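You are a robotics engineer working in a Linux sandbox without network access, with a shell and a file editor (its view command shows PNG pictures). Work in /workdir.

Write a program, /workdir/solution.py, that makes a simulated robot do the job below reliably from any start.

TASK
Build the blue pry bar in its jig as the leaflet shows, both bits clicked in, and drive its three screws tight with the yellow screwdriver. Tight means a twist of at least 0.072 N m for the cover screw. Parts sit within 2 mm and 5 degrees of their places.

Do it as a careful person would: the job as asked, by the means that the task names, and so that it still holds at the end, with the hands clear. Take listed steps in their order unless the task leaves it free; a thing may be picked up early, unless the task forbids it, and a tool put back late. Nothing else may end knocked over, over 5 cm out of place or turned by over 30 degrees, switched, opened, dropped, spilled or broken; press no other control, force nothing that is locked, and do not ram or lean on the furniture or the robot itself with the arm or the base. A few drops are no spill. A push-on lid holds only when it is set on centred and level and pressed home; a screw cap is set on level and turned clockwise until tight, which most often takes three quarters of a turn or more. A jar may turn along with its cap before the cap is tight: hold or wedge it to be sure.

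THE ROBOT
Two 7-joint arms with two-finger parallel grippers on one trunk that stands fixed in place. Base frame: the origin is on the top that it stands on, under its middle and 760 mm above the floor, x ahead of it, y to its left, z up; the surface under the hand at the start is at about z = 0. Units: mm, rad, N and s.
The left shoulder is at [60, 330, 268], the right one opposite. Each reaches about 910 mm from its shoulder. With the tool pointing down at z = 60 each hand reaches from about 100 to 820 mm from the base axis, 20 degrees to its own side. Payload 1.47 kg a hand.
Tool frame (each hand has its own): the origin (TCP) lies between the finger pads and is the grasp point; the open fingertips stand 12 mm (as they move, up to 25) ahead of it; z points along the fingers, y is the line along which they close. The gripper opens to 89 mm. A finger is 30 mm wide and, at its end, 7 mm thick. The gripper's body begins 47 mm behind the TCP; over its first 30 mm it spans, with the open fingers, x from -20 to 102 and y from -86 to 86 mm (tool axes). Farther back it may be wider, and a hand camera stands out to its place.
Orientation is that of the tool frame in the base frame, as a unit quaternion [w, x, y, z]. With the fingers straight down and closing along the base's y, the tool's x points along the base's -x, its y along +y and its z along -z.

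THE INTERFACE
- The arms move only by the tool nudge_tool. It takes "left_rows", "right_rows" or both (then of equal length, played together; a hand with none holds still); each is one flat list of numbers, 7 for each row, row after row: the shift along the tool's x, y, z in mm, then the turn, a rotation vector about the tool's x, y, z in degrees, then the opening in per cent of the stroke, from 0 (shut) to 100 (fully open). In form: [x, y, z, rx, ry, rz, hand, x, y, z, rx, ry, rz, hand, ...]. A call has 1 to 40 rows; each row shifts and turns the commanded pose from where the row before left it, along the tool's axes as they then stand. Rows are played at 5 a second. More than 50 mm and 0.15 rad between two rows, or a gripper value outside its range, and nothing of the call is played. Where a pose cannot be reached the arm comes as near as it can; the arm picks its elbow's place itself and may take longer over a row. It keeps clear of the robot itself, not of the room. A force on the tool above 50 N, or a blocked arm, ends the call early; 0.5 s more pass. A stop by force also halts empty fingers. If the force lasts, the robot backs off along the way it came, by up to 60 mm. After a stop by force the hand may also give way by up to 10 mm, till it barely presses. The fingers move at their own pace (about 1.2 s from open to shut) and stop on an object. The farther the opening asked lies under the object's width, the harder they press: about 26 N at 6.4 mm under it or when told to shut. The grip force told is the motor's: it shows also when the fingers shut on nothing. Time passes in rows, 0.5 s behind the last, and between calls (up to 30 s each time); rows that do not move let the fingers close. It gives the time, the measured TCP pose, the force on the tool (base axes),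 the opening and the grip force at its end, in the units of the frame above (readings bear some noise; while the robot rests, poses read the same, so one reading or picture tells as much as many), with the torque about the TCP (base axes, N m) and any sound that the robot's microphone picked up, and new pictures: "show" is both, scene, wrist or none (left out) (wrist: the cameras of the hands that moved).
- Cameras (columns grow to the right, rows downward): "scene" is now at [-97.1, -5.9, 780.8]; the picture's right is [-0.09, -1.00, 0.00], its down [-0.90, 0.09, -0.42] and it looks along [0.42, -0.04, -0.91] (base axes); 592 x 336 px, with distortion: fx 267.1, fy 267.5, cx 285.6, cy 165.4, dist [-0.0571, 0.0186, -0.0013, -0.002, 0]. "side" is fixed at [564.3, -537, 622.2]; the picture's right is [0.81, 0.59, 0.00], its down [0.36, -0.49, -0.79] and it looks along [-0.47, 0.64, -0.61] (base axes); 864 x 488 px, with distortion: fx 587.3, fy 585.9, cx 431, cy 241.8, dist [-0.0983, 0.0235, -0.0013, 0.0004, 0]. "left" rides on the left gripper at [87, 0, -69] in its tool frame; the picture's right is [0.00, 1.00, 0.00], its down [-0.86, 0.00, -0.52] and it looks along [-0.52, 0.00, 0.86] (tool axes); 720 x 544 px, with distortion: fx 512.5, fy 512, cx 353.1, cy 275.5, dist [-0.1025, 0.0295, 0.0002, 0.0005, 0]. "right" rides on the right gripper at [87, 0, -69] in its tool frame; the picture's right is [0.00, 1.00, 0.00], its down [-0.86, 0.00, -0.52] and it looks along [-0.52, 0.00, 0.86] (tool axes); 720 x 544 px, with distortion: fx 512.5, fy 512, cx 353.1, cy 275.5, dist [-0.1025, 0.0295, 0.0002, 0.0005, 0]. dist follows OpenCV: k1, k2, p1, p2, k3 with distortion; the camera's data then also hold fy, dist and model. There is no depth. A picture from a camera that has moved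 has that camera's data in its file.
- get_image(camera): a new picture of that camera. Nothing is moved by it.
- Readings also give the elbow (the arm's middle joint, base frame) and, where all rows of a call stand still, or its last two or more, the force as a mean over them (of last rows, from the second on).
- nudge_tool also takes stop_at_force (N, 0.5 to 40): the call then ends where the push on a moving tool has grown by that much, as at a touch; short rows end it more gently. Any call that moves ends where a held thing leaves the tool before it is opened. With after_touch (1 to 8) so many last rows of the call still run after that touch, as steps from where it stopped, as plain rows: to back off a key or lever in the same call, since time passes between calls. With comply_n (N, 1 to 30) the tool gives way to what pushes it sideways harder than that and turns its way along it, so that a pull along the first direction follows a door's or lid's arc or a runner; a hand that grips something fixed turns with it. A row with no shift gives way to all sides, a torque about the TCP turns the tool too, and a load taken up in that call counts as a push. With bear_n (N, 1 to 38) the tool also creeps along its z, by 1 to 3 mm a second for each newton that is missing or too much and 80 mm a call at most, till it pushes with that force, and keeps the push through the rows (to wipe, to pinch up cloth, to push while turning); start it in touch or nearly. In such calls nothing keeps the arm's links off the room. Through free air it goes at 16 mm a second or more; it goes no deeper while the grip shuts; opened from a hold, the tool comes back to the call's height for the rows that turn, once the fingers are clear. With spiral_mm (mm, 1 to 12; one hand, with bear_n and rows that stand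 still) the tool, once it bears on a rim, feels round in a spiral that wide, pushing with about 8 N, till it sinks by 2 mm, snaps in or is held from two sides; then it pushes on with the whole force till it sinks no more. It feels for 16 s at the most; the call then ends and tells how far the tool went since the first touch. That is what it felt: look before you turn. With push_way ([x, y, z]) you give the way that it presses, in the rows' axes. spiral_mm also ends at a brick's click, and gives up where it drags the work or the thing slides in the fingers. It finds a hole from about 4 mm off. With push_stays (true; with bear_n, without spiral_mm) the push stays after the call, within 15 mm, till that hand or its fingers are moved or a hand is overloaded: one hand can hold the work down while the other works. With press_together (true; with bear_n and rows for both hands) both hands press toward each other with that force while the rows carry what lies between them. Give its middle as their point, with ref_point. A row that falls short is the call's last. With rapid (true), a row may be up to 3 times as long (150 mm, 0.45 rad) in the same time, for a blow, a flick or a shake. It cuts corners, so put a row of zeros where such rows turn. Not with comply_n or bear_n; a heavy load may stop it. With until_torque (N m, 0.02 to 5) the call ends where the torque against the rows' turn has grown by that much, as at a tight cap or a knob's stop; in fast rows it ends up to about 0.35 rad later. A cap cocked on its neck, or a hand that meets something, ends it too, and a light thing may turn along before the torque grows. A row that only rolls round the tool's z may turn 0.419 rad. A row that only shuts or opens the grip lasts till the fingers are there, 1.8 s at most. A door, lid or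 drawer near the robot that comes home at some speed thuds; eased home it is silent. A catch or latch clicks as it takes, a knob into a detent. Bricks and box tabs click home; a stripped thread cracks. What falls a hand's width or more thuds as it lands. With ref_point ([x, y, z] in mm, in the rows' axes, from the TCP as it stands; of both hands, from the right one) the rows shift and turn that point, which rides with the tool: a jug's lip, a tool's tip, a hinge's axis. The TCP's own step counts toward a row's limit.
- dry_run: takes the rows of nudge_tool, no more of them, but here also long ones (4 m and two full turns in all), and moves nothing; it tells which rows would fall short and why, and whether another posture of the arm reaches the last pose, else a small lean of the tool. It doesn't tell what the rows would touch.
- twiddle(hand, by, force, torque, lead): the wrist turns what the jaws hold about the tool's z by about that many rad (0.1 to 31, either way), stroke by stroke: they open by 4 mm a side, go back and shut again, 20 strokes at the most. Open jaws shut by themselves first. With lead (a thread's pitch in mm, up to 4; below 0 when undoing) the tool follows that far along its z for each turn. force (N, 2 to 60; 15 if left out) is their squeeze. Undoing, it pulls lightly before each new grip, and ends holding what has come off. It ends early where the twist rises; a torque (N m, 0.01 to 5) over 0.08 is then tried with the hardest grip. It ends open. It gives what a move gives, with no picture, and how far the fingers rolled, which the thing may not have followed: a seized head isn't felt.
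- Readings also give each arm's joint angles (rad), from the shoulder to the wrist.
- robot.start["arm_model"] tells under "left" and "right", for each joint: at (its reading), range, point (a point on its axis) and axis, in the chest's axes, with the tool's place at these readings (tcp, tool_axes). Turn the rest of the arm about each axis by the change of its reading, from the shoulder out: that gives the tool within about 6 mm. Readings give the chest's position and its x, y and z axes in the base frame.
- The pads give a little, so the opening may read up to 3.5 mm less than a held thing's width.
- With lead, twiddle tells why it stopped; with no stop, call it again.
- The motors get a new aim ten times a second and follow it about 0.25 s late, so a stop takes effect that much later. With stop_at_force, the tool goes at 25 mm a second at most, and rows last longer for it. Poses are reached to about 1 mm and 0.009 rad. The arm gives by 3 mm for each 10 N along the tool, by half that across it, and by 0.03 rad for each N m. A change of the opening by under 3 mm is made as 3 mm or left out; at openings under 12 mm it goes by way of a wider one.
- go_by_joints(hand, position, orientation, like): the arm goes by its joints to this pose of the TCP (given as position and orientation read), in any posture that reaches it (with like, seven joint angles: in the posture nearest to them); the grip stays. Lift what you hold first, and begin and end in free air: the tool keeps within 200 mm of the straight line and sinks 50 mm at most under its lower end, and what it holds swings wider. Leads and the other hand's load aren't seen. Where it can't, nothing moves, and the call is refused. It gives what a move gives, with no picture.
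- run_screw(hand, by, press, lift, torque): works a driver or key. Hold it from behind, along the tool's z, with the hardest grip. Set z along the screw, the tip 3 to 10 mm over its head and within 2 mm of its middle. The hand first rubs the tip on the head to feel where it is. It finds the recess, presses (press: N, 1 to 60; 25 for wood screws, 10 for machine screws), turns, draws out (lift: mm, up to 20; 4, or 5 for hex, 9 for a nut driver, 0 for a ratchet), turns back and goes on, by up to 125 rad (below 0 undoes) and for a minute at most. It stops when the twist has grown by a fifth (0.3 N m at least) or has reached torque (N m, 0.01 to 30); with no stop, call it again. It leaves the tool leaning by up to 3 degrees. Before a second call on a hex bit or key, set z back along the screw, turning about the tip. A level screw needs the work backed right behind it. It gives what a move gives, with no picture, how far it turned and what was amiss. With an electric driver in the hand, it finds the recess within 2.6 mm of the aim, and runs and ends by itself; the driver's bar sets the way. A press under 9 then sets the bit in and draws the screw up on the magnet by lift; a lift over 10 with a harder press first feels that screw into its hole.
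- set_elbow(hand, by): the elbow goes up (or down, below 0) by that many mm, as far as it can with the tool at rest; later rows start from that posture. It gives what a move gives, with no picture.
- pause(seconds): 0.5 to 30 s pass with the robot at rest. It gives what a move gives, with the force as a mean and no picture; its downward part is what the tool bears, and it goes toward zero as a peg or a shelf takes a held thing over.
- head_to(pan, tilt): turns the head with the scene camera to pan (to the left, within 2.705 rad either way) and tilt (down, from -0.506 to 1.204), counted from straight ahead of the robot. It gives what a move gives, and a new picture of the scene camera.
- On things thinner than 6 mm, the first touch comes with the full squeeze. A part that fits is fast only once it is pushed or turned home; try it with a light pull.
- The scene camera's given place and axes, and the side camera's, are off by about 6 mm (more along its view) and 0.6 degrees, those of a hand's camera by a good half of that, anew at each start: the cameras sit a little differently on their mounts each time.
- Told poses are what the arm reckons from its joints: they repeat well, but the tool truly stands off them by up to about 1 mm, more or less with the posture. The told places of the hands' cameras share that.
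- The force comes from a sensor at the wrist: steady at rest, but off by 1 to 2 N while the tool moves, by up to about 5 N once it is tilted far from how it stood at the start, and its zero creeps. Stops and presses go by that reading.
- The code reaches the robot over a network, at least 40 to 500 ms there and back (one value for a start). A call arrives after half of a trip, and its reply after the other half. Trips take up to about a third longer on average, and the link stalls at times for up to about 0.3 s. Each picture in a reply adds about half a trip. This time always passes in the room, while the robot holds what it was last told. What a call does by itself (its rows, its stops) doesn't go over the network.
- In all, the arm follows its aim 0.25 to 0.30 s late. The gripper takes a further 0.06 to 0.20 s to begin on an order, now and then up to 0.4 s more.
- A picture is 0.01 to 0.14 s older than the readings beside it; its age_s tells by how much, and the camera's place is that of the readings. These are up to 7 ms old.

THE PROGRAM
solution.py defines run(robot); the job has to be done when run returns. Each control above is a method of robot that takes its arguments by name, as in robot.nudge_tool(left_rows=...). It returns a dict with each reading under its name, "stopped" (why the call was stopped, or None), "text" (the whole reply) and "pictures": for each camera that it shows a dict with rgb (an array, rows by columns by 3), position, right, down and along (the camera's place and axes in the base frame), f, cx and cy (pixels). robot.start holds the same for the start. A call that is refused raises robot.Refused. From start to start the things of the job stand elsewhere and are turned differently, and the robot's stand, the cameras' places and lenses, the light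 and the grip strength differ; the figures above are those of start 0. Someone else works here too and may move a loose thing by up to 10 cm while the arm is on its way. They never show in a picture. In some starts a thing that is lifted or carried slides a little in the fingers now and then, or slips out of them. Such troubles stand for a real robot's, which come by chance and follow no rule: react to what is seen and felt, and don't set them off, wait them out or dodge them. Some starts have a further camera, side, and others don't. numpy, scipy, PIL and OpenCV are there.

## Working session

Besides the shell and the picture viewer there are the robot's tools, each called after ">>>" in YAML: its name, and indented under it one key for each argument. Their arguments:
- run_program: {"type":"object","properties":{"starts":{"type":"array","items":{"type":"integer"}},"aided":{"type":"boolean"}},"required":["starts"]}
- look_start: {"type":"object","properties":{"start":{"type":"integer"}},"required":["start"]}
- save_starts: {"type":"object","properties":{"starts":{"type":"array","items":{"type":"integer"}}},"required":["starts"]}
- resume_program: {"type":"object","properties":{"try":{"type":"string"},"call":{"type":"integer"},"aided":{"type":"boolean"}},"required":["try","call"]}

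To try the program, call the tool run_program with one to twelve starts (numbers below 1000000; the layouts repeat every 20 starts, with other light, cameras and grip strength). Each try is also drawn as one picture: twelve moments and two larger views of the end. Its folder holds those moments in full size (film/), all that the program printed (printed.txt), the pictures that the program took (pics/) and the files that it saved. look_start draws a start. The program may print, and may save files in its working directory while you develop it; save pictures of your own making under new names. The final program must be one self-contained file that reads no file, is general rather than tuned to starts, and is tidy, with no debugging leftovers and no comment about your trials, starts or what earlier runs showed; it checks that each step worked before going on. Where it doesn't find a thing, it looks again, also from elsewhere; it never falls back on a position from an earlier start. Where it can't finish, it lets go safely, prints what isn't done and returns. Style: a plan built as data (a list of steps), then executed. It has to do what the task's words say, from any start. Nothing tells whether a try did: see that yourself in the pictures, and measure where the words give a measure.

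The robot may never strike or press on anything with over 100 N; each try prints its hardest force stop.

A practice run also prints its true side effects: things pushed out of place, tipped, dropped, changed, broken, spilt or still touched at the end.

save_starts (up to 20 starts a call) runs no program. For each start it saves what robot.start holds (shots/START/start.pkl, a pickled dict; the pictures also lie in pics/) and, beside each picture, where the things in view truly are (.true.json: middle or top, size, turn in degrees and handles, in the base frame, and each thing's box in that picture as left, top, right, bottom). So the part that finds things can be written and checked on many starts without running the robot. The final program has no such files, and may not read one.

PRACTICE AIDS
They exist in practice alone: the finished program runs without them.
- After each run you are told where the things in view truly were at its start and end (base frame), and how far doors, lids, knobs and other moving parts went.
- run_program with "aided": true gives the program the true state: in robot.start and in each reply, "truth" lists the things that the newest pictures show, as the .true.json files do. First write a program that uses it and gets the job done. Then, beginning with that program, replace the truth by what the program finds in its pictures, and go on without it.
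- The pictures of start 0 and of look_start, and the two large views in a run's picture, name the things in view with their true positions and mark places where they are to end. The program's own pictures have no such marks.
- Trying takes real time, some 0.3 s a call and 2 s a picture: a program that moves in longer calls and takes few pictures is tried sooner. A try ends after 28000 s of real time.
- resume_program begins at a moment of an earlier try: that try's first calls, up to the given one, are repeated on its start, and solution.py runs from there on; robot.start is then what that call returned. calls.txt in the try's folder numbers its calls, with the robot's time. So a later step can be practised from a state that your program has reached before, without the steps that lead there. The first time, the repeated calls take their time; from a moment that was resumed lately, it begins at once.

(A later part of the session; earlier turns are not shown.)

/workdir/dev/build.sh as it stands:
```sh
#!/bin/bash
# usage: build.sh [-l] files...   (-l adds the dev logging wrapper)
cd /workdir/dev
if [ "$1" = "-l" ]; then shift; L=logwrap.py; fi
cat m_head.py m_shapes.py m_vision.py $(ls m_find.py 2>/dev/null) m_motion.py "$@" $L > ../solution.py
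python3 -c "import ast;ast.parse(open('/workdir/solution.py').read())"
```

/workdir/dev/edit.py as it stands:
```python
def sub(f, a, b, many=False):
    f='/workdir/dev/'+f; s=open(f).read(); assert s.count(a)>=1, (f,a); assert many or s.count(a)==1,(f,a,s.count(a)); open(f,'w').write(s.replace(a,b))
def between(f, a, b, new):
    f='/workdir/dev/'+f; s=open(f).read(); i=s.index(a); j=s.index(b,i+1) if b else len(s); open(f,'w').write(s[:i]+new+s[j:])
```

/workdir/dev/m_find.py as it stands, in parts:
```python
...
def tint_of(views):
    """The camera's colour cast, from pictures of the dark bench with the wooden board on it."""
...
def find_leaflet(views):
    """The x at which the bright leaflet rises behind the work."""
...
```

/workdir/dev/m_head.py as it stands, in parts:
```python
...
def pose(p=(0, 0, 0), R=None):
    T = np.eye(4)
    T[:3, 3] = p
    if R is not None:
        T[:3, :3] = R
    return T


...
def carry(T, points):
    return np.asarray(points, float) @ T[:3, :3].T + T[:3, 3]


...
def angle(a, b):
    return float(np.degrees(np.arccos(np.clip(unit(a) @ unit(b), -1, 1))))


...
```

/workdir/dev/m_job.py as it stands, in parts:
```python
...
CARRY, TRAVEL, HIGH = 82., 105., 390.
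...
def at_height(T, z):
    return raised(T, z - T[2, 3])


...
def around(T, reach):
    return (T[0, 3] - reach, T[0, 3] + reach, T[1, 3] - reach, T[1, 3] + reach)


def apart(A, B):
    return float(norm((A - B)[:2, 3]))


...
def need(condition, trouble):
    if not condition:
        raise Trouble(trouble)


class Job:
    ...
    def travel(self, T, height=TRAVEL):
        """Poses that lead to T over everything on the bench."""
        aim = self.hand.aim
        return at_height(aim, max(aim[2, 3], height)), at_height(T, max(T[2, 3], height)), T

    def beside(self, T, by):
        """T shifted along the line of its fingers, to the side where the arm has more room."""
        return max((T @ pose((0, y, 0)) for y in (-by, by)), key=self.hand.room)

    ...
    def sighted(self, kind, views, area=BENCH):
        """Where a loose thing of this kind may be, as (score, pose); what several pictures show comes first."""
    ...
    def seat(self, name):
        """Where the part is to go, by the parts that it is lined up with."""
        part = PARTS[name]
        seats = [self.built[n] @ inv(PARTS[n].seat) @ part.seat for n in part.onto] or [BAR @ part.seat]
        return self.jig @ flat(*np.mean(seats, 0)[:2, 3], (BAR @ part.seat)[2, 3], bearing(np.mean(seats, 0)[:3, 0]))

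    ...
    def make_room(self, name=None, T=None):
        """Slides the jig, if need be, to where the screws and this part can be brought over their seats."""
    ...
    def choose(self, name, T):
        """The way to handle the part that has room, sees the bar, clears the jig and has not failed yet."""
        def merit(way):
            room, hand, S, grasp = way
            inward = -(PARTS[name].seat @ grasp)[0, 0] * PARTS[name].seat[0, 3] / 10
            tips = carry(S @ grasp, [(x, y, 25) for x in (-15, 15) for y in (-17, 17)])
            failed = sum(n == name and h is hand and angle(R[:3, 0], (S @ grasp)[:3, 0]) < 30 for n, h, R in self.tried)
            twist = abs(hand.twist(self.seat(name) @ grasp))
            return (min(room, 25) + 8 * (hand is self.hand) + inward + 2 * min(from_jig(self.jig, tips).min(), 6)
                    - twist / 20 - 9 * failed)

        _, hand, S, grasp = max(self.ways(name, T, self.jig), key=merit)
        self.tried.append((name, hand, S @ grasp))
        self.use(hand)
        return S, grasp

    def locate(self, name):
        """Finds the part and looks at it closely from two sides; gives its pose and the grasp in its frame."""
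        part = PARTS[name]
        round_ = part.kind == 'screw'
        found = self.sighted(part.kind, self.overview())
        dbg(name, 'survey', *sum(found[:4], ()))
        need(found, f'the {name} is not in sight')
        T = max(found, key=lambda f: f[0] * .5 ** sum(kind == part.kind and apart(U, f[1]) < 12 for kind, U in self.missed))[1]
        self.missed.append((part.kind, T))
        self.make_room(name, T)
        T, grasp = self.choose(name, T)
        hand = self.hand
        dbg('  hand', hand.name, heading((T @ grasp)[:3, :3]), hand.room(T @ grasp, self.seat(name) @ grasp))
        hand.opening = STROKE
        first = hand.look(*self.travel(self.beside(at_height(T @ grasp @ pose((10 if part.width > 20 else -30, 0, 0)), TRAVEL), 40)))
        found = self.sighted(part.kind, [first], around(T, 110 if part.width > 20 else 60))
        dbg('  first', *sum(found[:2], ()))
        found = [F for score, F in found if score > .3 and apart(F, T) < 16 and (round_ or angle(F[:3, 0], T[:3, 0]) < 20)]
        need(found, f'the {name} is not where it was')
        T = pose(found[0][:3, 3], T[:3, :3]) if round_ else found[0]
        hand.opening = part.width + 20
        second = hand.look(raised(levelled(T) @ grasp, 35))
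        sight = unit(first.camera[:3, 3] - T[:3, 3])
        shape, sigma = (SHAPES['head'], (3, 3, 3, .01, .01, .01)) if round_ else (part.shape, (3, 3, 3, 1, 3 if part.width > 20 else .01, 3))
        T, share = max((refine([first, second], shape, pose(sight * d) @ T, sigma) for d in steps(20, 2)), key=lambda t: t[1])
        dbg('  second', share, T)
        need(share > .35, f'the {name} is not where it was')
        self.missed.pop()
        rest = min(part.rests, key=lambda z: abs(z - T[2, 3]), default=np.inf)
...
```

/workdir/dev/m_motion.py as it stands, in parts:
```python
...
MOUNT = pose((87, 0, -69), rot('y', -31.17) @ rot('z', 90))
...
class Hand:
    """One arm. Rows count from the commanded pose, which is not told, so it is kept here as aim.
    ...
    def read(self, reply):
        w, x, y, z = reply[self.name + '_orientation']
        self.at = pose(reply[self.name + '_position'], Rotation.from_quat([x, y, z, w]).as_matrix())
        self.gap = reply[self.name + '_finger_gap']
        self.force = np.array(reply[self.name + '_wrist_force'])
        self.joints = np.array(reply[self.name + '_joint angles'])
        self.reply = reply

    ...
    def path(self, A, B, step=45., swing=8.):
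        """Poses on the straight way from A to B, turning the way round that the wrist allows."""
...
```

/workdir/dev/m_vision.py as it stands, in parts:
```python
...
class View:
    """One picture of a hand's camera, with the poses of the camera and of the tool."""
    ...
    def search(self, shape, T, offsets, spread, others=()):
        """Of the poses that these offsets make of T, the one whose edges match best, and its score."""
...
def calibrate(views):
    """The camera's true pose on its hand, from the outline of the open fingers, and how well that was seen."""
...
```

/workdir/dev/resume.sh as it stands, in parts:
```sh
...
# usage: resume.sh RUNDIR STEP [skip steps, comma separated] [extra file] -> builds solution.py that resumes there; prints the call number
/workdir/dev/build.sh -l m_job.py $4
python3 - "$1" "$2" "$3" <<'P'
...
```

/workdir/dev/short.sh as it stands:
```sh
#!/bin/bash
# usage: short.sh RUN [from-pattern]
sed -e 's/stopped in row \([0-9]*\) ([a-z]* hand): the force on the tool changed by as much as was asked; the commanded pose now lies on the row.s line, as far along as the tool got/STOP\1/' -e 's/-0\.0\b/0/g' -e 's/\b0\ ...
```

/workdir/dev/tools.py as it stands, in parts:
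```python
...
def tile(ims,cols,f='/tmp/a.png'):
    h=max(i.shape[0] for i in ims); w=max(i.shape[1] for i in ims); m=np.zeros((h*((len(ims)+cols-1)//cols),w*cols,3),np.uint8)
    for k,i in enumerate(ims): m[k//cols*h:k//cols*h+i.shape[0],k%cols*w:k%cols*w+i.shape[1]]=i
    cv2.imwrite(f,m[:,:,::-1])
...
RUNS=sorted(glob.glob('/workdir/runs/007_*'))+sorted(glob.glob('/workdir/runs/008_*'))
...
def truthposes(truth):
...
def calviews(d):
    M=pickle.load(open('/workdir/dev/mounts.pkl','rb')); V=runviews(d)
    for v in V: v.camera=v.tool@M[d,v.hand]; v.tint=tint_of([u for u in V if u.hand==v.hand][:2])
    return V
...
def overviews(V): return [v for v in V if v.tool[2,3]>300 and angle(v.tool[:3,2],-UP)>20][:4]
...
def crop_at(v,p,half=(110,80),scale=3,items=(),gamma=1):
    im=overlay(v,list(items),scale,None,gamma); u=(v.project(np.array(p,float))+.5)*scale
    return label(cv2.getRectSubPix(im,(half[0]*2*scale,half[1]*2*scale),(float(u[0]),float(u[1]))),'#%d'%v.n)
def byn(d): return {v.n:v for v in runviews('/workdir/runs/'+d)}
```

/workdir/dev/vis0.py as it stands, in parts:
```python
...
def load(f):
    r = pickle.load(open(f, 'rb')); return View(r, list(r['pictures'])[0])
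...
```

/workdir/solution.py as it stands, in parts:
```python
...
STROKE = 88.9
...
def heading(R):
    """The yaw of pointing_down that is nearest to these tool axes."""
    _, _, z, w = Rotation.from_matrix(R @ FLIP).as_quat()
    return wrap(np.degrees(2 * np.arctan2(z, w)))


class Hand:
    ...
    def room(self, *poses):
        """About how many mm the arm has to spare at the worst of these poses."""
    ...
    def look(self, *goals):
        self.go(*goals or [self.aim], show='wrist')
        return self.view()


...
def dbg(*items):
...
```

```bash
cd /workdir; cat > dev/t_sight.py <<'E'
# usage: t_sight.py half(0|1) pattern kinds...   ranks the finder's candidates in each run's first survey against the layout's truth
exec(open('/workdir/dev/tools.py').read())
import re
LAY=pickle.load(open('/workdir/dev/layouts.pkl','rb'))
kinds=sys.argv[3:] or ['jig','screwdriver','back plate','core','cover plate','clip','red bit','green bit','screw']
dirs=[d for d in sorted(glob.glob('/workdir/runs/*')) if re.search(sys.argv[2],os.path.basename(d))]
for d in dirs[int(sys.argv[1])::2]:
    k=int(d.split('start')[-1]); tr=truthposes(LAY[k%20])
    if d in RUNS: V=overviews(calviews(d))[:3]
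    else:
        V=[]
        for f in sorted(glob.glob(d+'/v*.pkl'))[:3]:
            r=pickle.load(open(f,'rb')); c,p=list(r['pictures'].items())[0]; w,x,y,z=r[c+'_orientation']
            V.append(View(dict(p,rgb=cv2.imdecode(p['rgb'],1)),pose(r[c+'_position'],Rotation.from_quat([x,y,z,w]).as_matrix()),r[c+'_finger_gap'],MOUNT,None))
        m,_=calibrate(V); t=tint_of(V)
        for v in V: v.camera,v.tint=v.tool@m,t
    job=Job.__new__(Job); job.built={}; job.right=Hand.__new__(Hand); job.right.leaflet=find_leaflet(V) if d not in RUNS else 400
    out=[]; t0=time.time()
    for n in kinds:
        F=job.sighted(n,V)
        ok=[min(apart(T,S) for S in tr['screws'])<8 if n=='screw' else apart(T,tr[n])<8 and angle(T[:3,0],tr[n][:3,0])<15 for _,T in F]
        g=[s for (s,_),o in zip(F,ok) if o]; b=[s for (s,_),o in zip(F,ok) if not o]
        g=(g+[0]*3)[2 if n=='screw' else 0]; b=(b+[0])[0]
        out.append('%s %.2f/%.2f%s'%(n[:3],g,b,'!!' if g<=b else ''))
    print(os.path.basename(d),' '.join(out),'%.0fs'%(time.time()-t0),flush=True)
E
export OMP_NUM_THREADS=1; (timeout 560 python3 dev/t_sight.py 0 '^(007|008|016|017|025|027)' > /tmp/s0.txt 2>&1 &  timeout 560 python3 dev/t_sight.py 1 '^(007|008|016|017|025|027)' > /tmp/s1.txt 2>&1; wait); sort /tmp/s0.txt /tmp/s1.txt | sed 's/0\././g'
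```

```text
007_start0 jig 1.46/.41 scr .94/.44 bac 1.17/.68 cor 1.13/.23 cov 1.35/.64 cli .96/.63 red 1.21/.49 gre 1.11/.99 scr 1.16/.41 32s
007_start1 jig 1.43/.29 scr 1.21/.39 bac 1.21/.60 cor .87/.22 cov .97/.56 cli 1.18/.65 red 1.10/.35 gre 1.08/.85 scr 1.44/.36 33s
007_start2 jig 1.35/.59 scr .91/.41 bac 1.43/.71 cor 1.09/.24 cov 1.33/.75 cli 1.33/.80 red .85/.60 gre 1.23/.60 scr 1.70/.35 31s
007_start3 jig 1.45/.30 scr .98/.37 bac 1.37/.77 cor 1.19/.22 cov 1.39/.56 cli .92/.60 red .93/.41 gre 1.02/.91 scr 1.13/.44 30s
007_start4 jig 1.36/.35 scr 1.05/.41 bac 1.49/.57 cor 1.72/.59 cov .00/1.69!! cli .88/.74 red 1.50/.59 gre 1.06/.94 scr 1.08/.34 30s
007_start5 jig 1.43/.44 scr .96/.44 bac 1.57/.71 cor 1.32/.49 cov 1.52/.64 cli 1.27/.90 red .86/.60 gre 1.07/.99 scr 1.54/.40 30s
007_start6 jig 1.40/.39 scr 1.10/.38 bac 1.71/.77 cor 1.41/.20 cov .00/1.42!! cli 1.02/.85 red 1.18/.55 gre 1.04/.80 scr 1.19/.40 51s
007_start7 jig 1.44/.30 scr 1.01/.38 bac 1.31/.70 cor 1.21/.25 cov 1.35/.70 cli .96/.84 red 1.16/.75 gre 1.12/1.01 scr 1.26/.33 33s
007_start8 jig 1.49/.61 scr 1.15/.46 bac 1.52/.60 cor 1.45/.39 cov 1.54/.72 cli .98/.89 red .88/.63 gre 1.03/.95 scr 1.45/.39 63s
007_start9 jig 1.44/.23 scr .98/.59 bac 1.44/.62 cor 1.22/.23 cov .00/1.45!! cli 1.14/.92 red .88/.45 gre 1.17/.76 scr 1.62/.39 54s
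008_start30 jig 1.43/.39 scr .72/.46 bac 1.30/.80 cor 1.66/.30 cov .00/1.84!! cli 1.24/1.08 red 1.50/.84 gre 1.28/1.15 scr .93/.46 53s
008_start31 jig 1.38/.27 scr .83/.41 bac .78/.75 cor 1.40/.38 cov .35/.42!! cli 1.23/.99 red 1.04/.84 gre 1.16/1.11 scr 1.19/.35 41s
008_start32 jig 1.42/.37 scr 1.08/.41 bac 1.49/.99 cor 1.47/.21 cov .00/1.49!! cli .96/.84 red 1.53/.48 gre 1.27/.88 scr 1.30/.35 45s
008_start33 jig 1.54/1.01 scr .82/.46 bac 1.43/.87 cor 1.23/.24 cov 1.42/.49 cli .97/.80 red 1.22/.45 gre 1.06/.93 scr 1.12/.41 39s
008_start34 jig 1.46/.33 scr .86/.42 bac .94/.58 cor 1.22/.35 cov 1.24/.67 cli 1.15/.91 red 1.23/.40 gre 1.11/.67 scr 1.60/.49 44s
008_start35 jig 1.43/.29 scr .81/.43 bac 1.36/.68 cor 1.23/.31 cov 1.46/.64 cli 1.14/.78 red 1.16/.46 gre .92/.55 scr 1.06/.49 42s
008_start36 jig 1.46/.34 scr 1.04/.36 bac 1.41/.71 cor 1.30/.23 cov 1.41/.55 cli .96/.71 red .94/.63 gre .85/.65 scr 1.28/.44 40s
008_start37 jig 1.44/.30 scr 1.13/.40 bac 1.47/.78 cor 1.12/.21 cov .00/1.72!! cli 1.11/.89 red .99/.43 gre 1.49/.87 scr 1.58/.34 59s
008_start38 jig 1.38/.37 scr .73/.36 bac 1.68/.58 cor 1.39/.42 cov .00/1.67!! cli .95/.61 red .87/.57 gre 1.09/1.01 scr 1.28/.32 44s
008_start39 jig 1.46/.53 scr .97/.38 bac 1.29/.80 cor 1.13/.24 cov 1.29/.66 cli .99/.68 red .81/.67 gre .90/.80 scr 1.04/.50 38s
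016_start13 jig 1.39/.30 scr .82/.50 bac 1.43/.73 cor 1.06/.23 cov 1.35/.69 cli .93/.85 red .94/.73 gre 1.14/.72 scr .78/.52 30s
017_start0 jig 1.48/.73 scr 1.23/.49 bac 1.31/.74 cor 1.35/.23 cov 1.43/.73 cli .94/.59 red 1.20/.53 gre .93/.62 scr 1.13/.42 35s
017_start13 jig 1.38/.29 scr .83/.42 bac 1.39/.69 cor 1.04/.23 cov 1.29/.48 cli .90/.67 red .76/.87!! gre 1.12/.56 scr .81/.51 27s
025_start40 jig 1.40/.34 scr 1.22/.44 bac 1.22/.75 cor 1.11/.24 cov 1.37/.64 cli .89/.59 red 1.15/.60 gre .77/.54 scr 1.26/.39 31s
025_start42 jig 1.40/.33 scr .85/.41 bac 1.42/.92 cor 1.14/.23 cov 1.44/.69 cli 1.13/.89 red 1.01/.45 gre 1.04/.73 scr 1.46/.44 29s
025_start44 jig 1.48/.69 scr .98/.43 bac 1.52/.66 cor 1.82/.63 cov .00/1.81!! cli 1.30/.79 red .97/.53 gre 1.26/1.10 scr 1.48/.43 26s
025_start53 jig 1.54/.88 scr .78/.45 bac 1.41/.82 cor 1.19/.23 cov 1.46/.48 cli 1.39/.62 red 1.04/.45 gre 1.11/1.00 scr 1.10/.56 26s
027_start41 jig 1.41/.34 scr .78/.37 bac 1.29/.68 cor .79/.27 cov .76/.55 cli .97/.84 red .90/.65 gre .99/.62 scr 1.39/.44 27s
027_start64 jig 1.49/.66 scr 1.18/.44 bac 1.67/.58 cor 1.71/.69 cov .00/1.76!! cli 1.18/.99 red .96/.70 gre 1.23/1.16 scr 1.09/.40 28s
```

```bash
cd /workdir; sed -i 's|        g=(g+\[0\]\*3)|        if os.environ.get("V"): print(n,show(tr.get(n,np.eye(4))),[(round(s,2),show(T)) for s,T in F[:3]])\n        g=(g+[0]*3)|' dev/t_sight.py; export OMP_NUM_THREADS=1; V=1 timeout 200 python3 dev/t_sight.py 0 '^007_start4' 'cover plate' 'green bit' clip;  V=1 timeout 200 python3 dev/t_sight.py 0 '^017_start13' 'red bit' clip; V=1 timeout 200 python3 dev/t_sight.py 0 '^008_start31' 'cover plate' 'back plate' 'green bit'; python3 -c "
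import pickle
for t in pickle.load(open('/workdir/dev/layouts.pkl','rb'))[4]:
    if 'plate' in t['name']: print(t)"
```

```text
cover plate [404.00 533.00 25.00 | 0.00 0.00 -94.00] [(np.float64(1.69), '[262.34 41.48 14.80 | -0.03 0.06 -87.61]'), (np.float64(0.6), '[263.93 -13.25 24.82 | 0.05 0.16 92.29]'), (np.float64(0.57), '[260.56 22.34 42.76 | -0.06 -0.08 -87.54]')]
green bit [140.00 21.00 19.20 | 0.00 0.00 92.00] [(np.float64(1.06), '[133.55 22.24 5.87 | -0.03 0.13 93.53]'), (np.float64(0.94), '[134.30 23.39 5.63 | 0.03 -0.05 -86.63]'), (np.float64(0.42), '[216.83 2.01 6.09 | 0.06 0.03 95.81]')]
clip [136.71 114.39 16.00 | 0.00 0.00 -88.00] [(np.float64(0.88), '[134.59 110.49 6.04 | 0.05 -0.19 -87.52]'), (np.float64(0.74), '[137.26 103.38 17.55 | 0.05 -0.13 89.79]'), (np.float64(0.32), '[278.00 -218.96 5.95 | -0.02 -0.04 -1.27]')]
007_start4 cov 0.00/1.69!! gre 1.06/0.94 cli 0.88/0.74 14s
red bit [195.00 129.00 19.20 | 0.00 0.00 -85.00] [(np.float64(0.87), '[195.42 119.11 33.94 | -0.00 -0.10 -83.89]'), (np.float64(0.76), '[191.61 132.78 6.14 | -0.02 0.06 -85.04]'), (np.float64(0.5), '[193.02 127.04 18.19 | -0.03 0.03 93.17]')]
clip [189.27 191.37 16.00 | 0.00 0.00 -85.00] [(np.float64(0.9), '[188.18 189.41 17.78 | -0.02 -0.05 -84.64]'), (np.float64(0.67), '[191.84 171.06 33.82 | 0.01 0.06 93.26]'), (np.float64(0.26), '[333.36 -124.62 34.02 | 0.03 -0.02 -173.15]')]
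017_start13 red 0.76/0.87!! cli 0.90/0.67 9s
cover plate [338.00 70.00 16.00 | 0.00 0.00 -90.00] [(np.float64(0.42), '[337.96 52.63 15.35 | 0.03 -0.08 87.77]'), (np.float64(0.4), '[337.14 50.81 14.57 | -0.04 0.19 -90.24]'), (np.float64(0.35), '[336.85 66.43 26.25 | -0.02 0.16 -89.82]')]
back plate [335.00 50.00 19.00 | 0.00 0.00 88.00] [(np.float64(0.78), '[332.62 48.30 24.09 | 0.08 -0.70 87.90]'), (np.float64(0.75), '[335.47 54.52 24.33 | 0.10 -0.40 -92.37]'), (np.float64(0.65), '[339.22 71.01 16.52 | 0.01 0.28 -89.80]')]
green bit [212.00 54.00 19.20 | 0.00 0.00 90.00] [(np.float64(1.16), '[210.78 51.32 18.01 | -0.06 0.02 90.86]'), (np.float64(1.11), '[214.54 51.85 17.81 | 0.02 -0.07 -83.89]'), (np.float64(0.78), '[213.12 65.61 5.97 | 0.01 -0.10 92.05]')]
008_start31 cov 0.35/0.42!! bac 0.78/0.75 gre 1.16/1.11 10s
{'name': 'pry bar back plate', 'centre': [181.0, 39.0, 24.0], 'size': [159.0, 22.0, 15.0], 'yaw': -88.0, 'tilt': 0, 'foot_top_z': [16.0, 31.0], 'box': [363, 292, 383, 394]}
{'name': 'pry bar cover plate', 'centre': [265.0, 42.0, 17.0], 'size': [159.0, 22.0, 3.0], 'yaw': -88.0, 'tilt': 0, 'foot_top_z': [16.0, 19.0], 'box': [309, 290, 332, 392]}
{'name': 'pry bar cover plate', 'centre': [404.0, 533.0, 26.0], 'size': [132.0, 18.0, 2.0], 'yaw': -94.0, 'tilt': 0, 'foot_top_z': [25.0, 28.0]}
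```

```bash
cd /workdir; cat > /tmp/e.py <<'E'
exec(open('/workdir/dev/edit.py').read())
f='m_job.py'
between(f,"        self.make_room(name, T)\n        T, grasp = self.choose","        hand.opening = part.width + 20",'''        for _ in range(3):
            self.make_room(name, T)
            aimed, grasp = self.choose(name, T)
            hand = self.hand
            dbg('  hand', hand.name, heading((aimed @ grasp)[:3, :3]), hand.room(aimed @ grasp, self.seat(name) @ grasp))
            hand.opening = STROKE
            over = at_height(aimed @ grasp @ pose((10 if part.width > 20 else -30, 0, 0)), TRAVEL)
            first = hand.look(*self.travel(self.beside(over, 40)))
            found = self.sighted(part.kind, [first], around(T, 110 if part.width > 20 else 60))
            dbg('  first', *sum(found[:2], ()))
            need(found and found[0][0] > .3, f'the {name} is not where it was')
            T = max(found, key=lambda f: f[0] * (1.5 if round_ and apart(f[1], aimed) < 16 else 1))[1]
            T = pose(T[:3, 3], aimed[:3, :3]) if round_ else T
            if apart(T, aimed) < 20 and angle(T[:3, 0], aimed[:3, 0]) < 20:
                break
        self.tried.append((name, hand, T @ grasp))
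''')
sub(f,"""        self.tried.append((name, hand, S @ grasp))
""","")
E
python3 /tmp/e.py && dev/build.sh -l m_job.py && grep -c "self.missed" solution.py; python3 - <<'E'
import pickle
L=pickle.load(open('/workdir/dev/layouts.pkl','rb'))
L=[[t for t in l if not (t['name']=='pry bar cover plate' and t['size'][0]<150)] for l in L]
pickle.dump(L,open('/workdir/dev/layouts.pkl','wb'))
E
```

```text
4
```

>>> run_program:
  starts: [61,82,84,93]

```text
start 61: the program ran to its end; ended at 1206 s after 351 calls; force stops 1, the hardest at 50 N; side effects: pb driver is still touched; picture: runs/028_start61/film.png
truly, at the start (base frame, mm): pry bar jig middle [235.0, -200.0, 15.0], turned -90.0 degrees; pry bar back plate middle [333.0, 129.0, 27.0], turned 99.0 degrees; pry bar core middle [287.0, 69.0, 19.0], turned -90.0 degrees; pry bar cover plate middle [329.0, 75.0, 17.0], turned -90.0 degrees; pocket clip middle [203.0, 144.0, 19.0], turned -90.0 degrees; red banded bit middle [203.0, 90.0, 19.0], turned -90.0 degrees; green banded bit middle [203.0, 59.0, 19.0], turned -90.0 degrees; cover screw middle [203.0, 26.0, 18.0], turned -90.0 degrees; cover screw middle [203.0, -2.0, 18.0], turned -90.0 degrees; cover screw middle [202.0, -30.0, 18.0], turned -90.0 degrees; pry bar leaflet middle [475.0, -100.0, 133.0], turned -90.0 degrees; cross screwdriver middle [337.0, -257.0, 15.0], turned -86.0 degrees; parts board middle [266.0, 69.0, 11.0], turned -90.0 degrees; steel parts dish middle [360.0, 305.0, 21.0], turned -90.0 degrees; wallet middle [660.0, 70.0, 9.0], turned -83.0 degrees; wristwatch middle [610.0, -240.0, 5.0], turned -93.0 degrees
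truly, at the end (base frame, mm): pry bar jig middle [235.0, -200.0, 15.0], turned -90.0 degrees; pry bar back plate middle [235.0, -186.0, 30.0], turned -90.0 degrees; pry bar core middle [235.0, -199.0, 29.0], turned -90.0 degrees; pry bar cover plate middle [235.0, -186.0, 33.0], turned -90.0 degrees; pocket clip middle [235.0, -140.0, 38.0], turned -91.0 degrees; red banded bit middle [235.0, -196.0, 30.0], turned -90.0 degrees; green banded bit middle [235.0, -227.0, 30.0], turned -90.0 degrees; cover screw middle [234.0, -256.0, 34.0], turned 93.0 degrees; cover screw middle [236.0, -120.0, 32.0], turned 156.0 degrees; cover screw middle [235.0, -174.0, 31.0], turned 133.0 degrees; cross screwdriver middle [234.0, -270.0, 142.0], turned -115.0 degrees; cross screwdriver middle [304.0, -485.0, 11.0], turned 3.0 degrees; pry bar leaflet middle [475.0, -100.0, 133.0], turned -90.0 degrees; flat screwdriver middle [309.0, -535.0, 11.0], turned -2.0 degrees; magnetic bit handle middle [294.0, -585.0, 11.0], turned 1.0 degrees; parts board middle [266.0, 69.0, 11.0], turned -90.0 degrees
truly, parts that move: kitchen scale tare button slides from 0 (shut) to 2 (open) mm: -0 at the start, -0 to -0 on the way, -0 at the end; calliper slide slides from 0 (shut) to 100 (open) mm: -0 at the start, -0 to -0 on the way, -0 at the end
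Stopped because the front screw could not be turned: it turns freely and follows no thread. Not done: drive the front screw tight; slide the jig back; put the screwdriver back; take the hands clear.

start 82: the program ran to its end; ended at 593 s after 232 calls; force stops 0; side effects: pb screw1 is still touched; picture: runs/028_start82/film.png
truly, at the start (base frame, mm): pry bar jig middle [198.0, -257.0, 15.0], turned -90.0 degrees; pry bar back plate middle [247.0, 93.0, 24.0], turned -92.0 degrees; pry bar core middle [289.0, 86.0, 19.0], turned -92.0 degrees; pry bar cover plate middle [331.0, 90.0, 17.0], turned -92.0 degrees; pocket clip middle [207.0, 163.0, 19.0], turned -92.0 degrees; red banded bit middle [205.0, 109.0, 19.0], turned -92.0 degrees; green banded bit middle [204.0, 78.0, 19.0], turned -92.0 degrees; cover screw middle [218.0, -71.0, 8.0], turned -38.0 degrees; cover screw middle [202.0, 17.0, 18.0], turned -92.0 degrees; cover screw middle [202.0, -11.0, 18.0], turned -92.0 degrees; threadlocker cap middle [585.0, -430.0, 67.0], turned -80.0 degrees; threadlocker stick middle [585.0, -430.0, 34.0], turned -80.0 degrees; size eight star bit middle [472.0, -482.0, 23.0], turned 0.0 degrees; two millimetre hex bit middle [498.0, -482.0, 23.0], turned 0.0 degrees; pry bar leaflet middle [475.0, -100.0, 133.0], turned -90.0 degrees; size ten star bit middle [472.0, -506.0, 23.0], turned 0.0 degrees
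truly, at the end (base frame, mm): pry bar jig middle [225.0, -224.0, 15.0], turned -92.0 degrees; pry bar back plate middle [257.0, -48.0, 20.0], turned -33.0 degrees; pry bar core middle [268.0, -56.0, 17.0], turned -33.0 degrees; pry bar cover plate middle [258.0, -49.0, 24.0], turned -33.0 degrees; pocket clip middle [220.0, -25.0, 35.0], turned -33.0 degrees; red banded bit middle [266.0, -54.0, 19.0], turned -33.0 degrees; green banded bit middle [290.0, -70.0, 15.0], turned -33.0 degrees; cover screw middle [205.0, -14.0, 61.0], turned -73.0 degrees; cover screw middle [202.0, 17.0, 18.0], turned -92.0 degrees; cover screw middle [203.0, -14.0, 35.0], turned -122.0 degrees; parts board middle [268.0, 87.0, 11.0], turned -92.0 degrees; cross screwdriver middle [301.0, -266.0, 15.0], turned -103.0 degrees; pry bar leaflet middle [475.0, -100.0, 133.0], turned -90.0 degrees; steel parts dish middle [360.0, 305.0, 21.0], turned -90.0 degrees; vernier calliper middle [219.0, 352.0, 3.0], turned -90.0 degrees; calliper slide middle [231.0, 399.0, 4.0], slid to -0.0 (shut 0.0, open 100.0)
truly, parts that move: calliper slide slides from 0 (shut) to 100 (open) mm: -0 at the start, -0 to -0 on the way, -0 at the end; kitchen scale tare button slides from 0 (shut) to 2 (open) mm: -0 at the start, -0 to -0 on the way, -0 at the end
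Stopped because the jig is not where it was. Not done: set the rear screw in its hole; set the middle screw in its hole; set the front screw in its hole; drive the rear screw tight; drive the middle screw tight; drive the front screw tight; slide the jig back; put the screwdriver back; take the hands clear.

start 84: the program ran to its end; ended at 566 s after 222 calls; force stops 0; side effects: pb driver is still touched; picture: runs/028_start84/film.png
truly, at the start (base frame, mm): pry bar jig middle [185.0, -250.0, 15.0], turned -90.0 degrees; pry bar back plate middle [181.0, 39.0, 24.0], turned -88.0 degrees; pry bar core middle [224.0, 35.0, 19.0], turned -88.0 degrees; pry bar cover plate middle [265.0, 42.0, 17.0], turned -88.0 degrees; pocket clip middle [137.0, 106.0, 19.0], turned -88.0 degrees; red banded bit middle [139.0, 52.0, 19.0], turned -88.0 degrees; green banded bit middle [140.0, 21.0, 19.0], turned -88.0 degrees; cover screw middle [147.0, -109.0, 8.0], turned 80.0 degrees; cover screw middle [177.0, -118.0, 8.0], turned 8.0 degrees; cover screw middle [144.0, -68.0, 18.0], turned -88.0 degrees; pry bar leaflet middle [412.0, -169.0, 133.0], turned -91.0 degrees; parts board middle [203.0, 34.0, 11.0], turned -88.0 degrees; bunch of keys middle [580.0, -110.0, 3.0], turned -60.0 degrees; cross screwdriver middle [280.0, -310.0, 15.0], turned -90.0 degrees; wallet middle [610.0, 20.0, 9.0], turned -83.0 degrees; threadlocker cap middle [535.0, -480.0, 67.0], turned -80.0 degrees
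truly, at the end (base frame, mm): pry bar jig middle [230.0, -251.0, 15.0], turned -96.0 degrees; pry bar back plate middle [232.0, -238.0, 30.0], turned -96.0 degrees; pry bar core middle [230.0, -251.0, 29.0], turned -96.0 degrees; pry bar cover plate middle [232.0, -238.0, 33.0], turned -96.0 degrees; pocket clip middle [236.0, -192.0, 38.0], turned -95.0 degrees; red banded bit middle [231.0, -249.0, 30.0], turned -96.0 degrees; green banded bit middle [228.0, -278.0, 30.0], turned -96.0 degrees; cover screw middle [238.0, -173.0, 35.0], turned -14.0 degrees; cover screw middle [225.0, -308.0, 34.0], turned -88.0 degrees; cover screw middle [233.0, -226.0, 34.0], turned -178.0 degrees; cross screwdriver middle [-216.0, -685.0, 319.0], turned -122.0 degrees; cross screwdriver middle [254.0, -535.0, 11.0], turned 3.0 degrees; pry bar leaflet middle [412.0, -169.0, 133.0], turned -91.0 degrees; flat screwdriver middle [259.0, -585.0, 11.0], turned -2.0 degrees; size eight star bit middle [422.0, -532.0, 23.0], turned 0.0 degrees; size ten star bit middle [422.0, -556.0, 23.0], turned 0.0 degrees
truly, parts that move: kitchen scale tare button slides from 0 (shut) to 2 (open) mm: -0 at the start, -0 to -0 on the way, -0 at the end; calliper slide slides from 0 (shut) to 100 (open) mm: -0 at the start, -0 to -0 on the way, -0 at the end
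Stopped because the left hand stopped short: out of reach. Not done: drive the rear screw tight; drive the middle screw tight; drive the front screw tight; slide the jig back; put the screwdriver back; take the hands clear.

start 93: the program ran to its end; ended at 1076 s after 306 calls; force stops 0; side effects: none; picture: runs/028_start93/film.png
truly, at the start (base frame, mm): pry bar jig middle [235.0, -150.0, 15.0], turned -90.0 degrees; pry bar back plate middle [238.0, 118.0, 24.0], turned -85.0 degrees; pry bar core middle [280.0, 116.0, 19.0], turned -85.0 degrees; pry bar cover plate middle [321.0, 126.0, 17.0], turned -85.0 degrees; pocket clip middle [190.0, 183.0, 19.0], turned -85.0 degrees; red banded bit middle [195.0, 129.0, 19.0], turned -85.0 degrees; green banded bit middle [197.0, 98.0, 19.0], turned -85.0 degrees; cover screw middle [200.0, 65.0, 18.0], turned -85.0 degrees; cover screw middle [203.0, 37.0, 18.0], turned -85.0 degrees; cover screw middle [206.0, 9.0, 18.0], turned -85.0 degrees; pry bar leaflet middle [475.0, -50.0, 133.0], turned -90.0 degrees; cross screwdriver middle [327.0, -213.0, 15.0], turned -91.0 degrees; steel parts dish middle [360.0, 355.0, 21.0], turned -90.0 degrees; threadlocker cap middle [585.0, -380.0, 67.0], turned -80.0 degrees; parts board middle [259.0, 114.0, 11.0], turned -85.0 degrees; threadlocker stick middle [585.0, -380.0, 34.0], turned -80.0 degrees
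truly, at the end (base frame, mm): pry bar jig middle [235.0, -150.0, 15.0], turned -90.0 degrees; pry bar back plate middle [235.0, -137.0, 30.0], turned -90.0 degrees; pry bar core middle [234.0, -151.0, 29.0], turned -90.0 degrees; pry bar cover plate middle [234.0, -137.0, 33.0], turned -90.0 degrees; pocket clip middle [235.0, -91.0, 38.0], turned -89.0 degrees; red banded bit middle [234.0, -147.0, 30.0], turned -90.0 degrees; green banded bit middle [234.0, -177.0, 30.0], turned -90.0 degrees; cover screw middle [234.0, -208.0, 34.0], turned -83.0 degrees; cover screw middle [234.0, -126.0, 34.0], turned 4.0 degrees; cover screw middle [235.0, -72.0, 32.0], turned -175.0 degrees; pry bar leaflet middle [475.0, -50.0, 133.0], turned -90.0 degrees; parts board middle [259.0, 114.0, 11.0], turned -85.0 degrees; cross screwdriver middle [304.0, -435.0, 11.0], turned 3.0 degrees; flat screwdriver middle [309.0, -485.0, 11.0], turned -2.0 degrees; size ten star bit middle [472.0, -456.0, 23.0], turned 0.0 degrees
truly, parts that move: kitchen scale tare button slides from 0 (shut) to 2 (open) mm: -0 at the start, -0 to -0 on the way, -0 at the end; calliper slide slides from 0 (shut) to 100 (open) mm: -0 at the start, -0 to -0 on the way, -0 at the end
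Stopped because the screwdriver's tip is not in sight. Not done: drive the rear screw tight; drive the middle screw tight; drive the front screw tight; slide the jig back; put the screwdriver back; take the hands clear.
```

```bash
cd /workdir; grep -h TROUBLE runs/028_start{61,82,84,93}/dbg.txt | cut -c1-140; dev/short.sh 028_start61 "step 13" 260
```

```text
#19 TROUBLE the right hand stopped short: stopped in row 2 (right hand): the held thing left the tool; the commanded pose is now the measure
#77 TROUBLE the right hand stopped short: stopped in row 3 (right hand): the force on the tool passed its limit at 50 N (the readings are fr
#263 TROUBLE the front screw could not be turned: the bit has found no recess
#285 TROUBLE the front screw could not be turned: the bit has left its recess
#306 TROUBLE the front screw could not be turned: the bit has found no recess
#328 TROUBLE the front screw could not be turned: the bit has left its recess
#351 TROUBLE the front screw could not be turned: it turns freely and follows no thread
#12 TROUBLE a finger met something beside the jig
#164 TROUBLE the jig is not where it was
#177 TROUBLE a finger met something at the rear screw
#192 TROUBLE the jig is not where it was
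#209 TROUBLE the jig is not where it was
#232 TROUBLE the jig is not where it was
#54 TROUBLE the jig met something
#218 TROUBLE the left hand stopped short: out of reach
#219 TROUBLE the left hand stopped short: out of reach
#220 TROUBLE the left hand stopped short: out of reach
#221 TROUBLE the left hand stopped short: out of reach
#222 TROUBLE the left hand stopped short: out of reach
#32 TROUBLE the right hand stopped short: stopped in row 4 (right hand): the held thing left the tool; the commanded pose is now the measure
#159 TROUBLE the right hand stopped short: stopped in row 4 (right hand): the held thing left the tool; the commanded pose is now the measur
#223 TROUBLE the rear screw could not be turned: the bit has slid off the head
#246 TROUBLE the rear screw could not be turned: the bit has left its recess
#267 TROUBLE the rear screw could not be turned: the work gives way under the push
#289 TROUBLE the rear screw could not be turned: the work gives way under the push
#306 TROUBLE the screwdriver's tip is not in sight
#199 == step 13 ('rear screw',) cpu 54
#205 driver 1.12 [334.2 -156.2 8.1|-0.1 0.4 -87.5] 0.37 [331.6 -246.2 26.5|0 0.1 92.8]
#211   first 0.70 [331.8 -153.7 15.2|-0.1 0.5 -87.5]
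#212   second 0.52 [331.9 -153.2 16.4|-0.1 3.0 -87.3]
#216   gripped 0.91 29.10 [0.1, -0.3, -0.1]
#218   driver 0.64 [-84.2 -0.5 14.9|179.9 -2.9 0.2]
#224   taken 33.30 [0.2, -1.0, 0.1]
#233   driver 0.79 [1.1 -0.1 -32.4|-50.0 -89.3 -130.2]
#233   tip 0.80 [-0.3, -1.8, 171.6] [-0.4, -1.9, 171.6]
#233   jig 0.80 [234.3 -198.8 -0.2|0.1 -0.1 -90.1]
#235   jig 0.76 [234.2 -198.7 -0.5|0 0 -90.1]
#237   aim [234.5, -120.2, 48.1] [234.7, -120.0, 48.4] 119.53
#238   turned 11.47 None 23.81 [231.2, -124.8, 45.2] 1.49 33.30 ['time_s: 586.2', 'stops so far: 1, the hardest at 50 N']
#239   turned 13.53 the twist has grown 16.52 [234.5, -127.1, 37.9] 1.56 32.80 ['time_s: 625.3', 'stops so far: 1, the hardest at 50 N']
#240   turned 0.07 the twist has grown 16.65 [228.7, -119.5, 38.0] 2.52 32.80 ['time_s: 639.9', 'stops so far: 1, the hardest at 50 N']
#241 == step 14 ('middle screw',) cpu 57
#244   driver 0.69 [1.5 0 -32.9|-10.0 -88.6 -170.3]
#244   tip 0.84 [-5.6, -0.8, 171.0] [-3.6, -0.8, 171.0]
#244   jig 0.76 [234.2 -199.9 -0.4|0.1 0.1 -90.1]
#245   driver 0.71 [1.9 -0.1 -32.4|-4.6 -88.0 -175.6]
#245   tip 0.84 [-5.7, -0.7, 171.4] [-5.2, -0.6, 171.4]
#245   jig 0.76 [234.2 -200.0 -0.5|0.1 0 -90.1]
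#247   jig 0.76 [234.1 -199.7 -0.6|0.1 0.1 -90.0]
#249   aim [234.6, -175.3, 49.2] [234.8, -175.5, 48.4] 84.66
#250   turned 15.85 None 19.78 [230.3, -178.8, 41.2] 2.79 31.70 ['time_s: 721.5', 'stops so far: 1, the hardest at 50 N']
#251   turned 9.21 the twist has grown 13.37 [232.7, -179.5, 34.8] 2.73 31.70 ['time_s: 746.4', 'stops so far: 1, the hardest at 50 N']
#252   turned 0.07 the twist has grown 13.13 [231.2, -172.2, 34.5] 3.70 31.70 ['time_s: 762.3', 'stops so far: 1, the hardest at 50 N']
#253 == step 15 ('front screw',) cpu 59
#256   driver 0.66 [1.9 -0.3 -33.9|-3.1 -87.1 -177.1]
#256   tip 0.80 [-10.4, -0.8, 169.9] [-8.2, -0.8, 169.9]
#256   jig 0.77 [234.3 -199.8 -0.2|0 0.1 -90.4]
#257   driver 0.69 [2.6 -0.2 -34.3|-3.1 -86.8 -177.2]
#257   tip 0.84 [-10.2, -0.8, 169.4] [-8.7, -0.7, 169.4]
#257   jig 0.75 [234.5 -199.8 -0.1|0 0.1 -90.5]
#259   jig 0.75 [234.4 -199.8 -0.4|0 0.1 -90.4]
#262   aim [234.1, -256.7, 48.5] [234.0, -257.0, 48.5] 46.23
#263   turned 0.00 the bit has found no recess 18.19 [239.9, -256.9, 39.7] 3.30 32.00 ['time_s: 827.5', 'stops so far: 1, the hardest at 50 N']
#263 TROUBLE the front screw could not be turned: the bit has found no recess
#273 jig 1.20 [236.1 -200.0 -0.7|0.2 0.5 -90.3] 0.84 [236.2 -200.1 -2.0|0.3 0.3 -90.3]
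#279   driver 0.52 [2.5 0.6 -33.9|-0.5 -87.0 -179.7]
#279   tip 0.69 [-3.9, 0.2, 169.9] [-8.2, 0.5, 169.9]
#279   jig 0.72 [234.5 -199.5 -0.4|0 0.1 -90.4]
#280   driver 0.46 [2.9 0.7 -33.7|-1.1 -86.7 -179.1]
#280   tip 0.89 [2.3, -0.4, 169.9] [-9.0, 0.5, 169.9]
#280   jig 0.73 [234.5 -199.9 -0.2|0 0.1 -90.5]
#282   jig 0.75 [234.7 -199.5 -0.4|0 0.1 -90.3]
#284   aim [235.0, -256.5, 49.0] [234.4, -256.7, 48.5] 33.39
#285   turned 0.89 the bit has left its recess 4.27 [234.8, -261.1, 25.8] 2.83 31.20 ['time_s: 899.8', 'stops so far: 1, the hardest at 50 N']
#285 TROUBLE the front screw could not be turned: the bit has left its recess
#295 jig 1.17 [235.8 -199.7 -1.4|-0.1 0.4 -90.4] 0.84 [235.8 -199.7 -1.4|-0.2 0.4 -90.4]
#301   driver 0.46 [3.5 0.2 -33.2|-1.9 -87.0 -178.3]
#301   tip 0.82 [-5.7, -0.3, 170.5] [-7.1, -0.1, 170.5]
#301   jig 0.73 [234.6 -199.9 -0.2|0 0.1 -90.4]
#303   jig 0.74 [234.5 -199.6 -0.4|0 0.1 -90.2]
#305   aim [234.5, -256.2, 49.0] [234.3, -256.8, 48.5] 41.18
#306   turned 0.00 the bit has found no recess -0.16 [237.7, -259.3, 21.4] 3.40 31.20 ['time_s: 1011.5', 'stops so far: 1, the hardest at 50 N']
#306 TROUBLE the front screw could not be turned: the bit has found no recess
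#316 jig 1.24 [236.0 -199.9 -1.7|0.7 0.4 -90.0] 0.83 [236.0 -199.9 -1.7|0.7 0.4 -90.0]
#322   driver 0.44 [3.6 0.1 -33.7|-1.3 -87.7 -178.9]
#322   tip 0.89 [-2.9, -0.3, 170.1] [-4.4, 0, 170.1]
#322   jig 0.76 [234.3 -199.7 -0.3|0.1 0.1 -90.1]
#323   driver 0.45 [2.9 0.2 -35.4|-1.0 -87.0 -179.2]
#323   tip 0.87 [-2.2, -0.1, 168.3] [-7.8, 0.1, 168.3]
#323   jig 0.75 [234.4 -199.7 -0.6|0.1 0.1 -90.2]
#325   jig 0.76 [234.5 -199.4 -0.5|0.1 0 -89.9]
#327   aim [234.5, -256.2, 48.7] [234.5, -256.5, 48.4] 36.86
#328   turned 6.72 the bit has left its recess 1.88 [230.4, -249.4, 23.3] 2.83 31.20 ['time_s: 1118.0', 'stops so far: 1, the hardest at 50 N']
#328 TROUBLE the front screw could not be turned: the bit has left its recess
#338 jig 1.17 [235.7 -199.4 -1.6|-0.7 -0.6 -89.9] 0.82 [235.7 -199.5 -1.7|-0.6 -0.6 -89.9]
#344   driver 0.43 [2.3 0.9 -35.2|-0.3 -85.3 -179.9]
#344   tip 0.82 [-2.1, -0.4, 168.1] [-14.4, 0.9, 168.1]
#344   jig 0.79 [234.5 -199.5 -0.4|0 0 -89.8]
#345   driver 0.42 [2.4 0.9 -35.1|-0.3 -85.2 -179.9]
#345   tip 0.84 [-2.1, -0.5, 168.2] [-14.6, 0.9, 168.2]
#345   jig 0.79 [235.0 -199.3 -0.2|0 0 -89.8]
#347   jig 0.77 [235.1 -199.0 -0.2|-0.1 -0.1 -89.8]
#350   aim [235.3, -256.1, 49.8] [235.3, -256.0, 48.8] 37.59
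#351   turned 5.45 it turns freely and follows no thread 7.07 [237.2, -263.0, 28.9] 0.11 31.20 ['time_s: 1205.6', 'stops so far: 1, the hardest at 50 N']
#351 TROUBLE the front screw could not be turned: it turns freely and follows no thread
```

```bash
cd /workdir; dev/short.sh 028_start93 "step 13" 180 | sed 's/\[.time_s.*//' | grep -v "  jig"; cat > /tmp/t.py <<'E'
exec(open('/workdir/dev/tools.py').read())
ims=[]
for d,ns in (('028_start61',(233,244,256,280,322,344)),('028_start61',(237,249,262,284,327,350))):
    V=byn(d)
    for n in ns:
        v=V[n]
        ims.append(crop_at(v,carry(v.tool,(-4,0,165)),(36,50),3,(),.8))
tile(ims,6)
E
timeout 120 python3 /tmp/t.py
```

```text
#183 == step 13 ('rear screw',) cpu 58
#183 driver 0.69 [330.4 -109.9 10.2|0 0.1 -92.2] 0.37 [353.1 -25.1 8.3|0 -0.2 -111.2]
#193 calibrated left 0.73 [3.2 2.1 -1.3|0 0.1 0.2]
#194   first 0.64 [330.4 -109.1 14.9|-0.1 0.1 -91.3] 0.22 [321.4 -211.8 13.0|0 -0.1 82.0]
#195   second 0.65 [330.3 -109.0 16.7|-0.1 2.3 -91.0]
#199   gripped 0.75 29.20 [-0.8, -0.3, -0.4]
#201   driver 0.48 [-83.2 -0.1 14.7|179.9 -2.5 0.7]
#207   taken 33.10 [-1.2, -0.7, 1.0]
#216   driver 0.74 [0.4 -1.1 -34.1|28.5 -88.5 151.5]
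#216   tip 0.62 [-4.0, 1.2, 169.9] [-4.4, 1.5, 169.9]
#220   aim [235.0, -71.8, 48.4] [235.5, -71.6, 48.3] 121.25
#221   turned 15.67 None 23.14 [228.0, -78.2, 44.5] 3.23 33.10 
#222   turned 15.99 None 19.25 [236.9, -77.6, 40.6] 5.20 31.70 
#223   turned 0.00 the bit has slid off the head 7.55 [240.8, -63.8, 28.9] 5.18 31.70 
#223 TROUBLE the rear screw could not be turned: the bit has slid off the head
#233 jig 1.16 [235.4 -149.6 -1.8|0.6 0.1 -89.6] 0.81 [235.4 -149.7 -1.2|0.6 0 -89.6]
#239   driver 0.58 [0.5 -1.1 -34.4|50.4 -89.5 129.6]
#239   tip 0.89 [1.2, -0.4, 169.6] [-0.6, 0.1, 169.6]
#240   driver 0.65 [0.5 -1.1 -35.4|66.0 -89.7 114.1]
#240   tip 0.87 [1.6, -0.4, 168.6] [0, -0.1, 168.6]
#244   aim [235.8, -71.9, 48.6] [235.3, -72.1, 48.2] 122.33
#245   turned 0.30 the twist has grown 11.85 [232.8, -75.5, 33.1] 3.92 31.70 
#246   turned 2.62 the bit has left its recess -10.23 [244.4, -49.7, 11.0] 5.17 31.70 
#246 TROUBLE the rear screw could not be turned: the bit has left its recess
#256 jig 1.21 [234.9 -149.9 -1.8|-0.6 0.4 -90.0] 0.83 [234.9 -149.9 -1.8|-0.6 0.3 -90.0]
#262   driver 0.49 [0.3 -0.5 -35.9|144.4 -89.5 35.6]
#262   tip 0.87 [3.3, 0, 168.0] [1.8, 0.5, 168.0]
#266   aim [235.7, -72.1, 48.2] [235.2, -71.8, 48.4] 120.94
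#267   turned 10.58 the work gives way under the push -6.98 [245.4, -68.3, 14.4] 2.73 31.10 
#267 TROUBLE the rear screw could not be turned: the work gives way under the push
#277 jig 1.24 [235.3 -150.1 -1.9|-0.4 -0.1 -89.6] 0.83 [235.3 -150.1 -1.9|-0.4 -0.1 -89.6]
#283   driver 0.57 [0.3 -0.5 -36.4|147.2 -89.5 32.9]
#283   tip 0.89 [3.1, 0.2, 167.6] [1.7, 0.5, 167.6]
#287   aim [234.7, -71.7, 48.2] [234.8, -72.1, 48.0] 120.18
#288   turned 10.72 None 8.04 [245.1, -62.4, 29.0] 3.53 31.10 
#289   turned 17.71 the work gives way under the push -7.59 [243.5, -59.1, 13.4] 1.72 31.10 
#289 TROUBLE the rear screw could not be turned: the work gives way under the push
#299 jig 1.13 [236.0 -149.9 -2.1|0.7 0 -89.8] 0.81 [236.0 -149.8 -1.6|0.8 0 -89.8]
#303 HEARD heard: thud
#305   driver 0.23 [-0.5 1.3 -37.0|34.8 -89.4 145.3]
#305   tip 0.22 [10.2, 3.8, 166.9] [-2.3, 2.5, 166.9]
#306   driver 0.26 [-0.6 1.3 -37.5|105.8 -89.4 74.3]
#306   tip 0.24 [18.2, 7.0, 166.5] [0, 3.3, 166.5]
#306 TROUBLE the screwdriver's tip is not in sight
```

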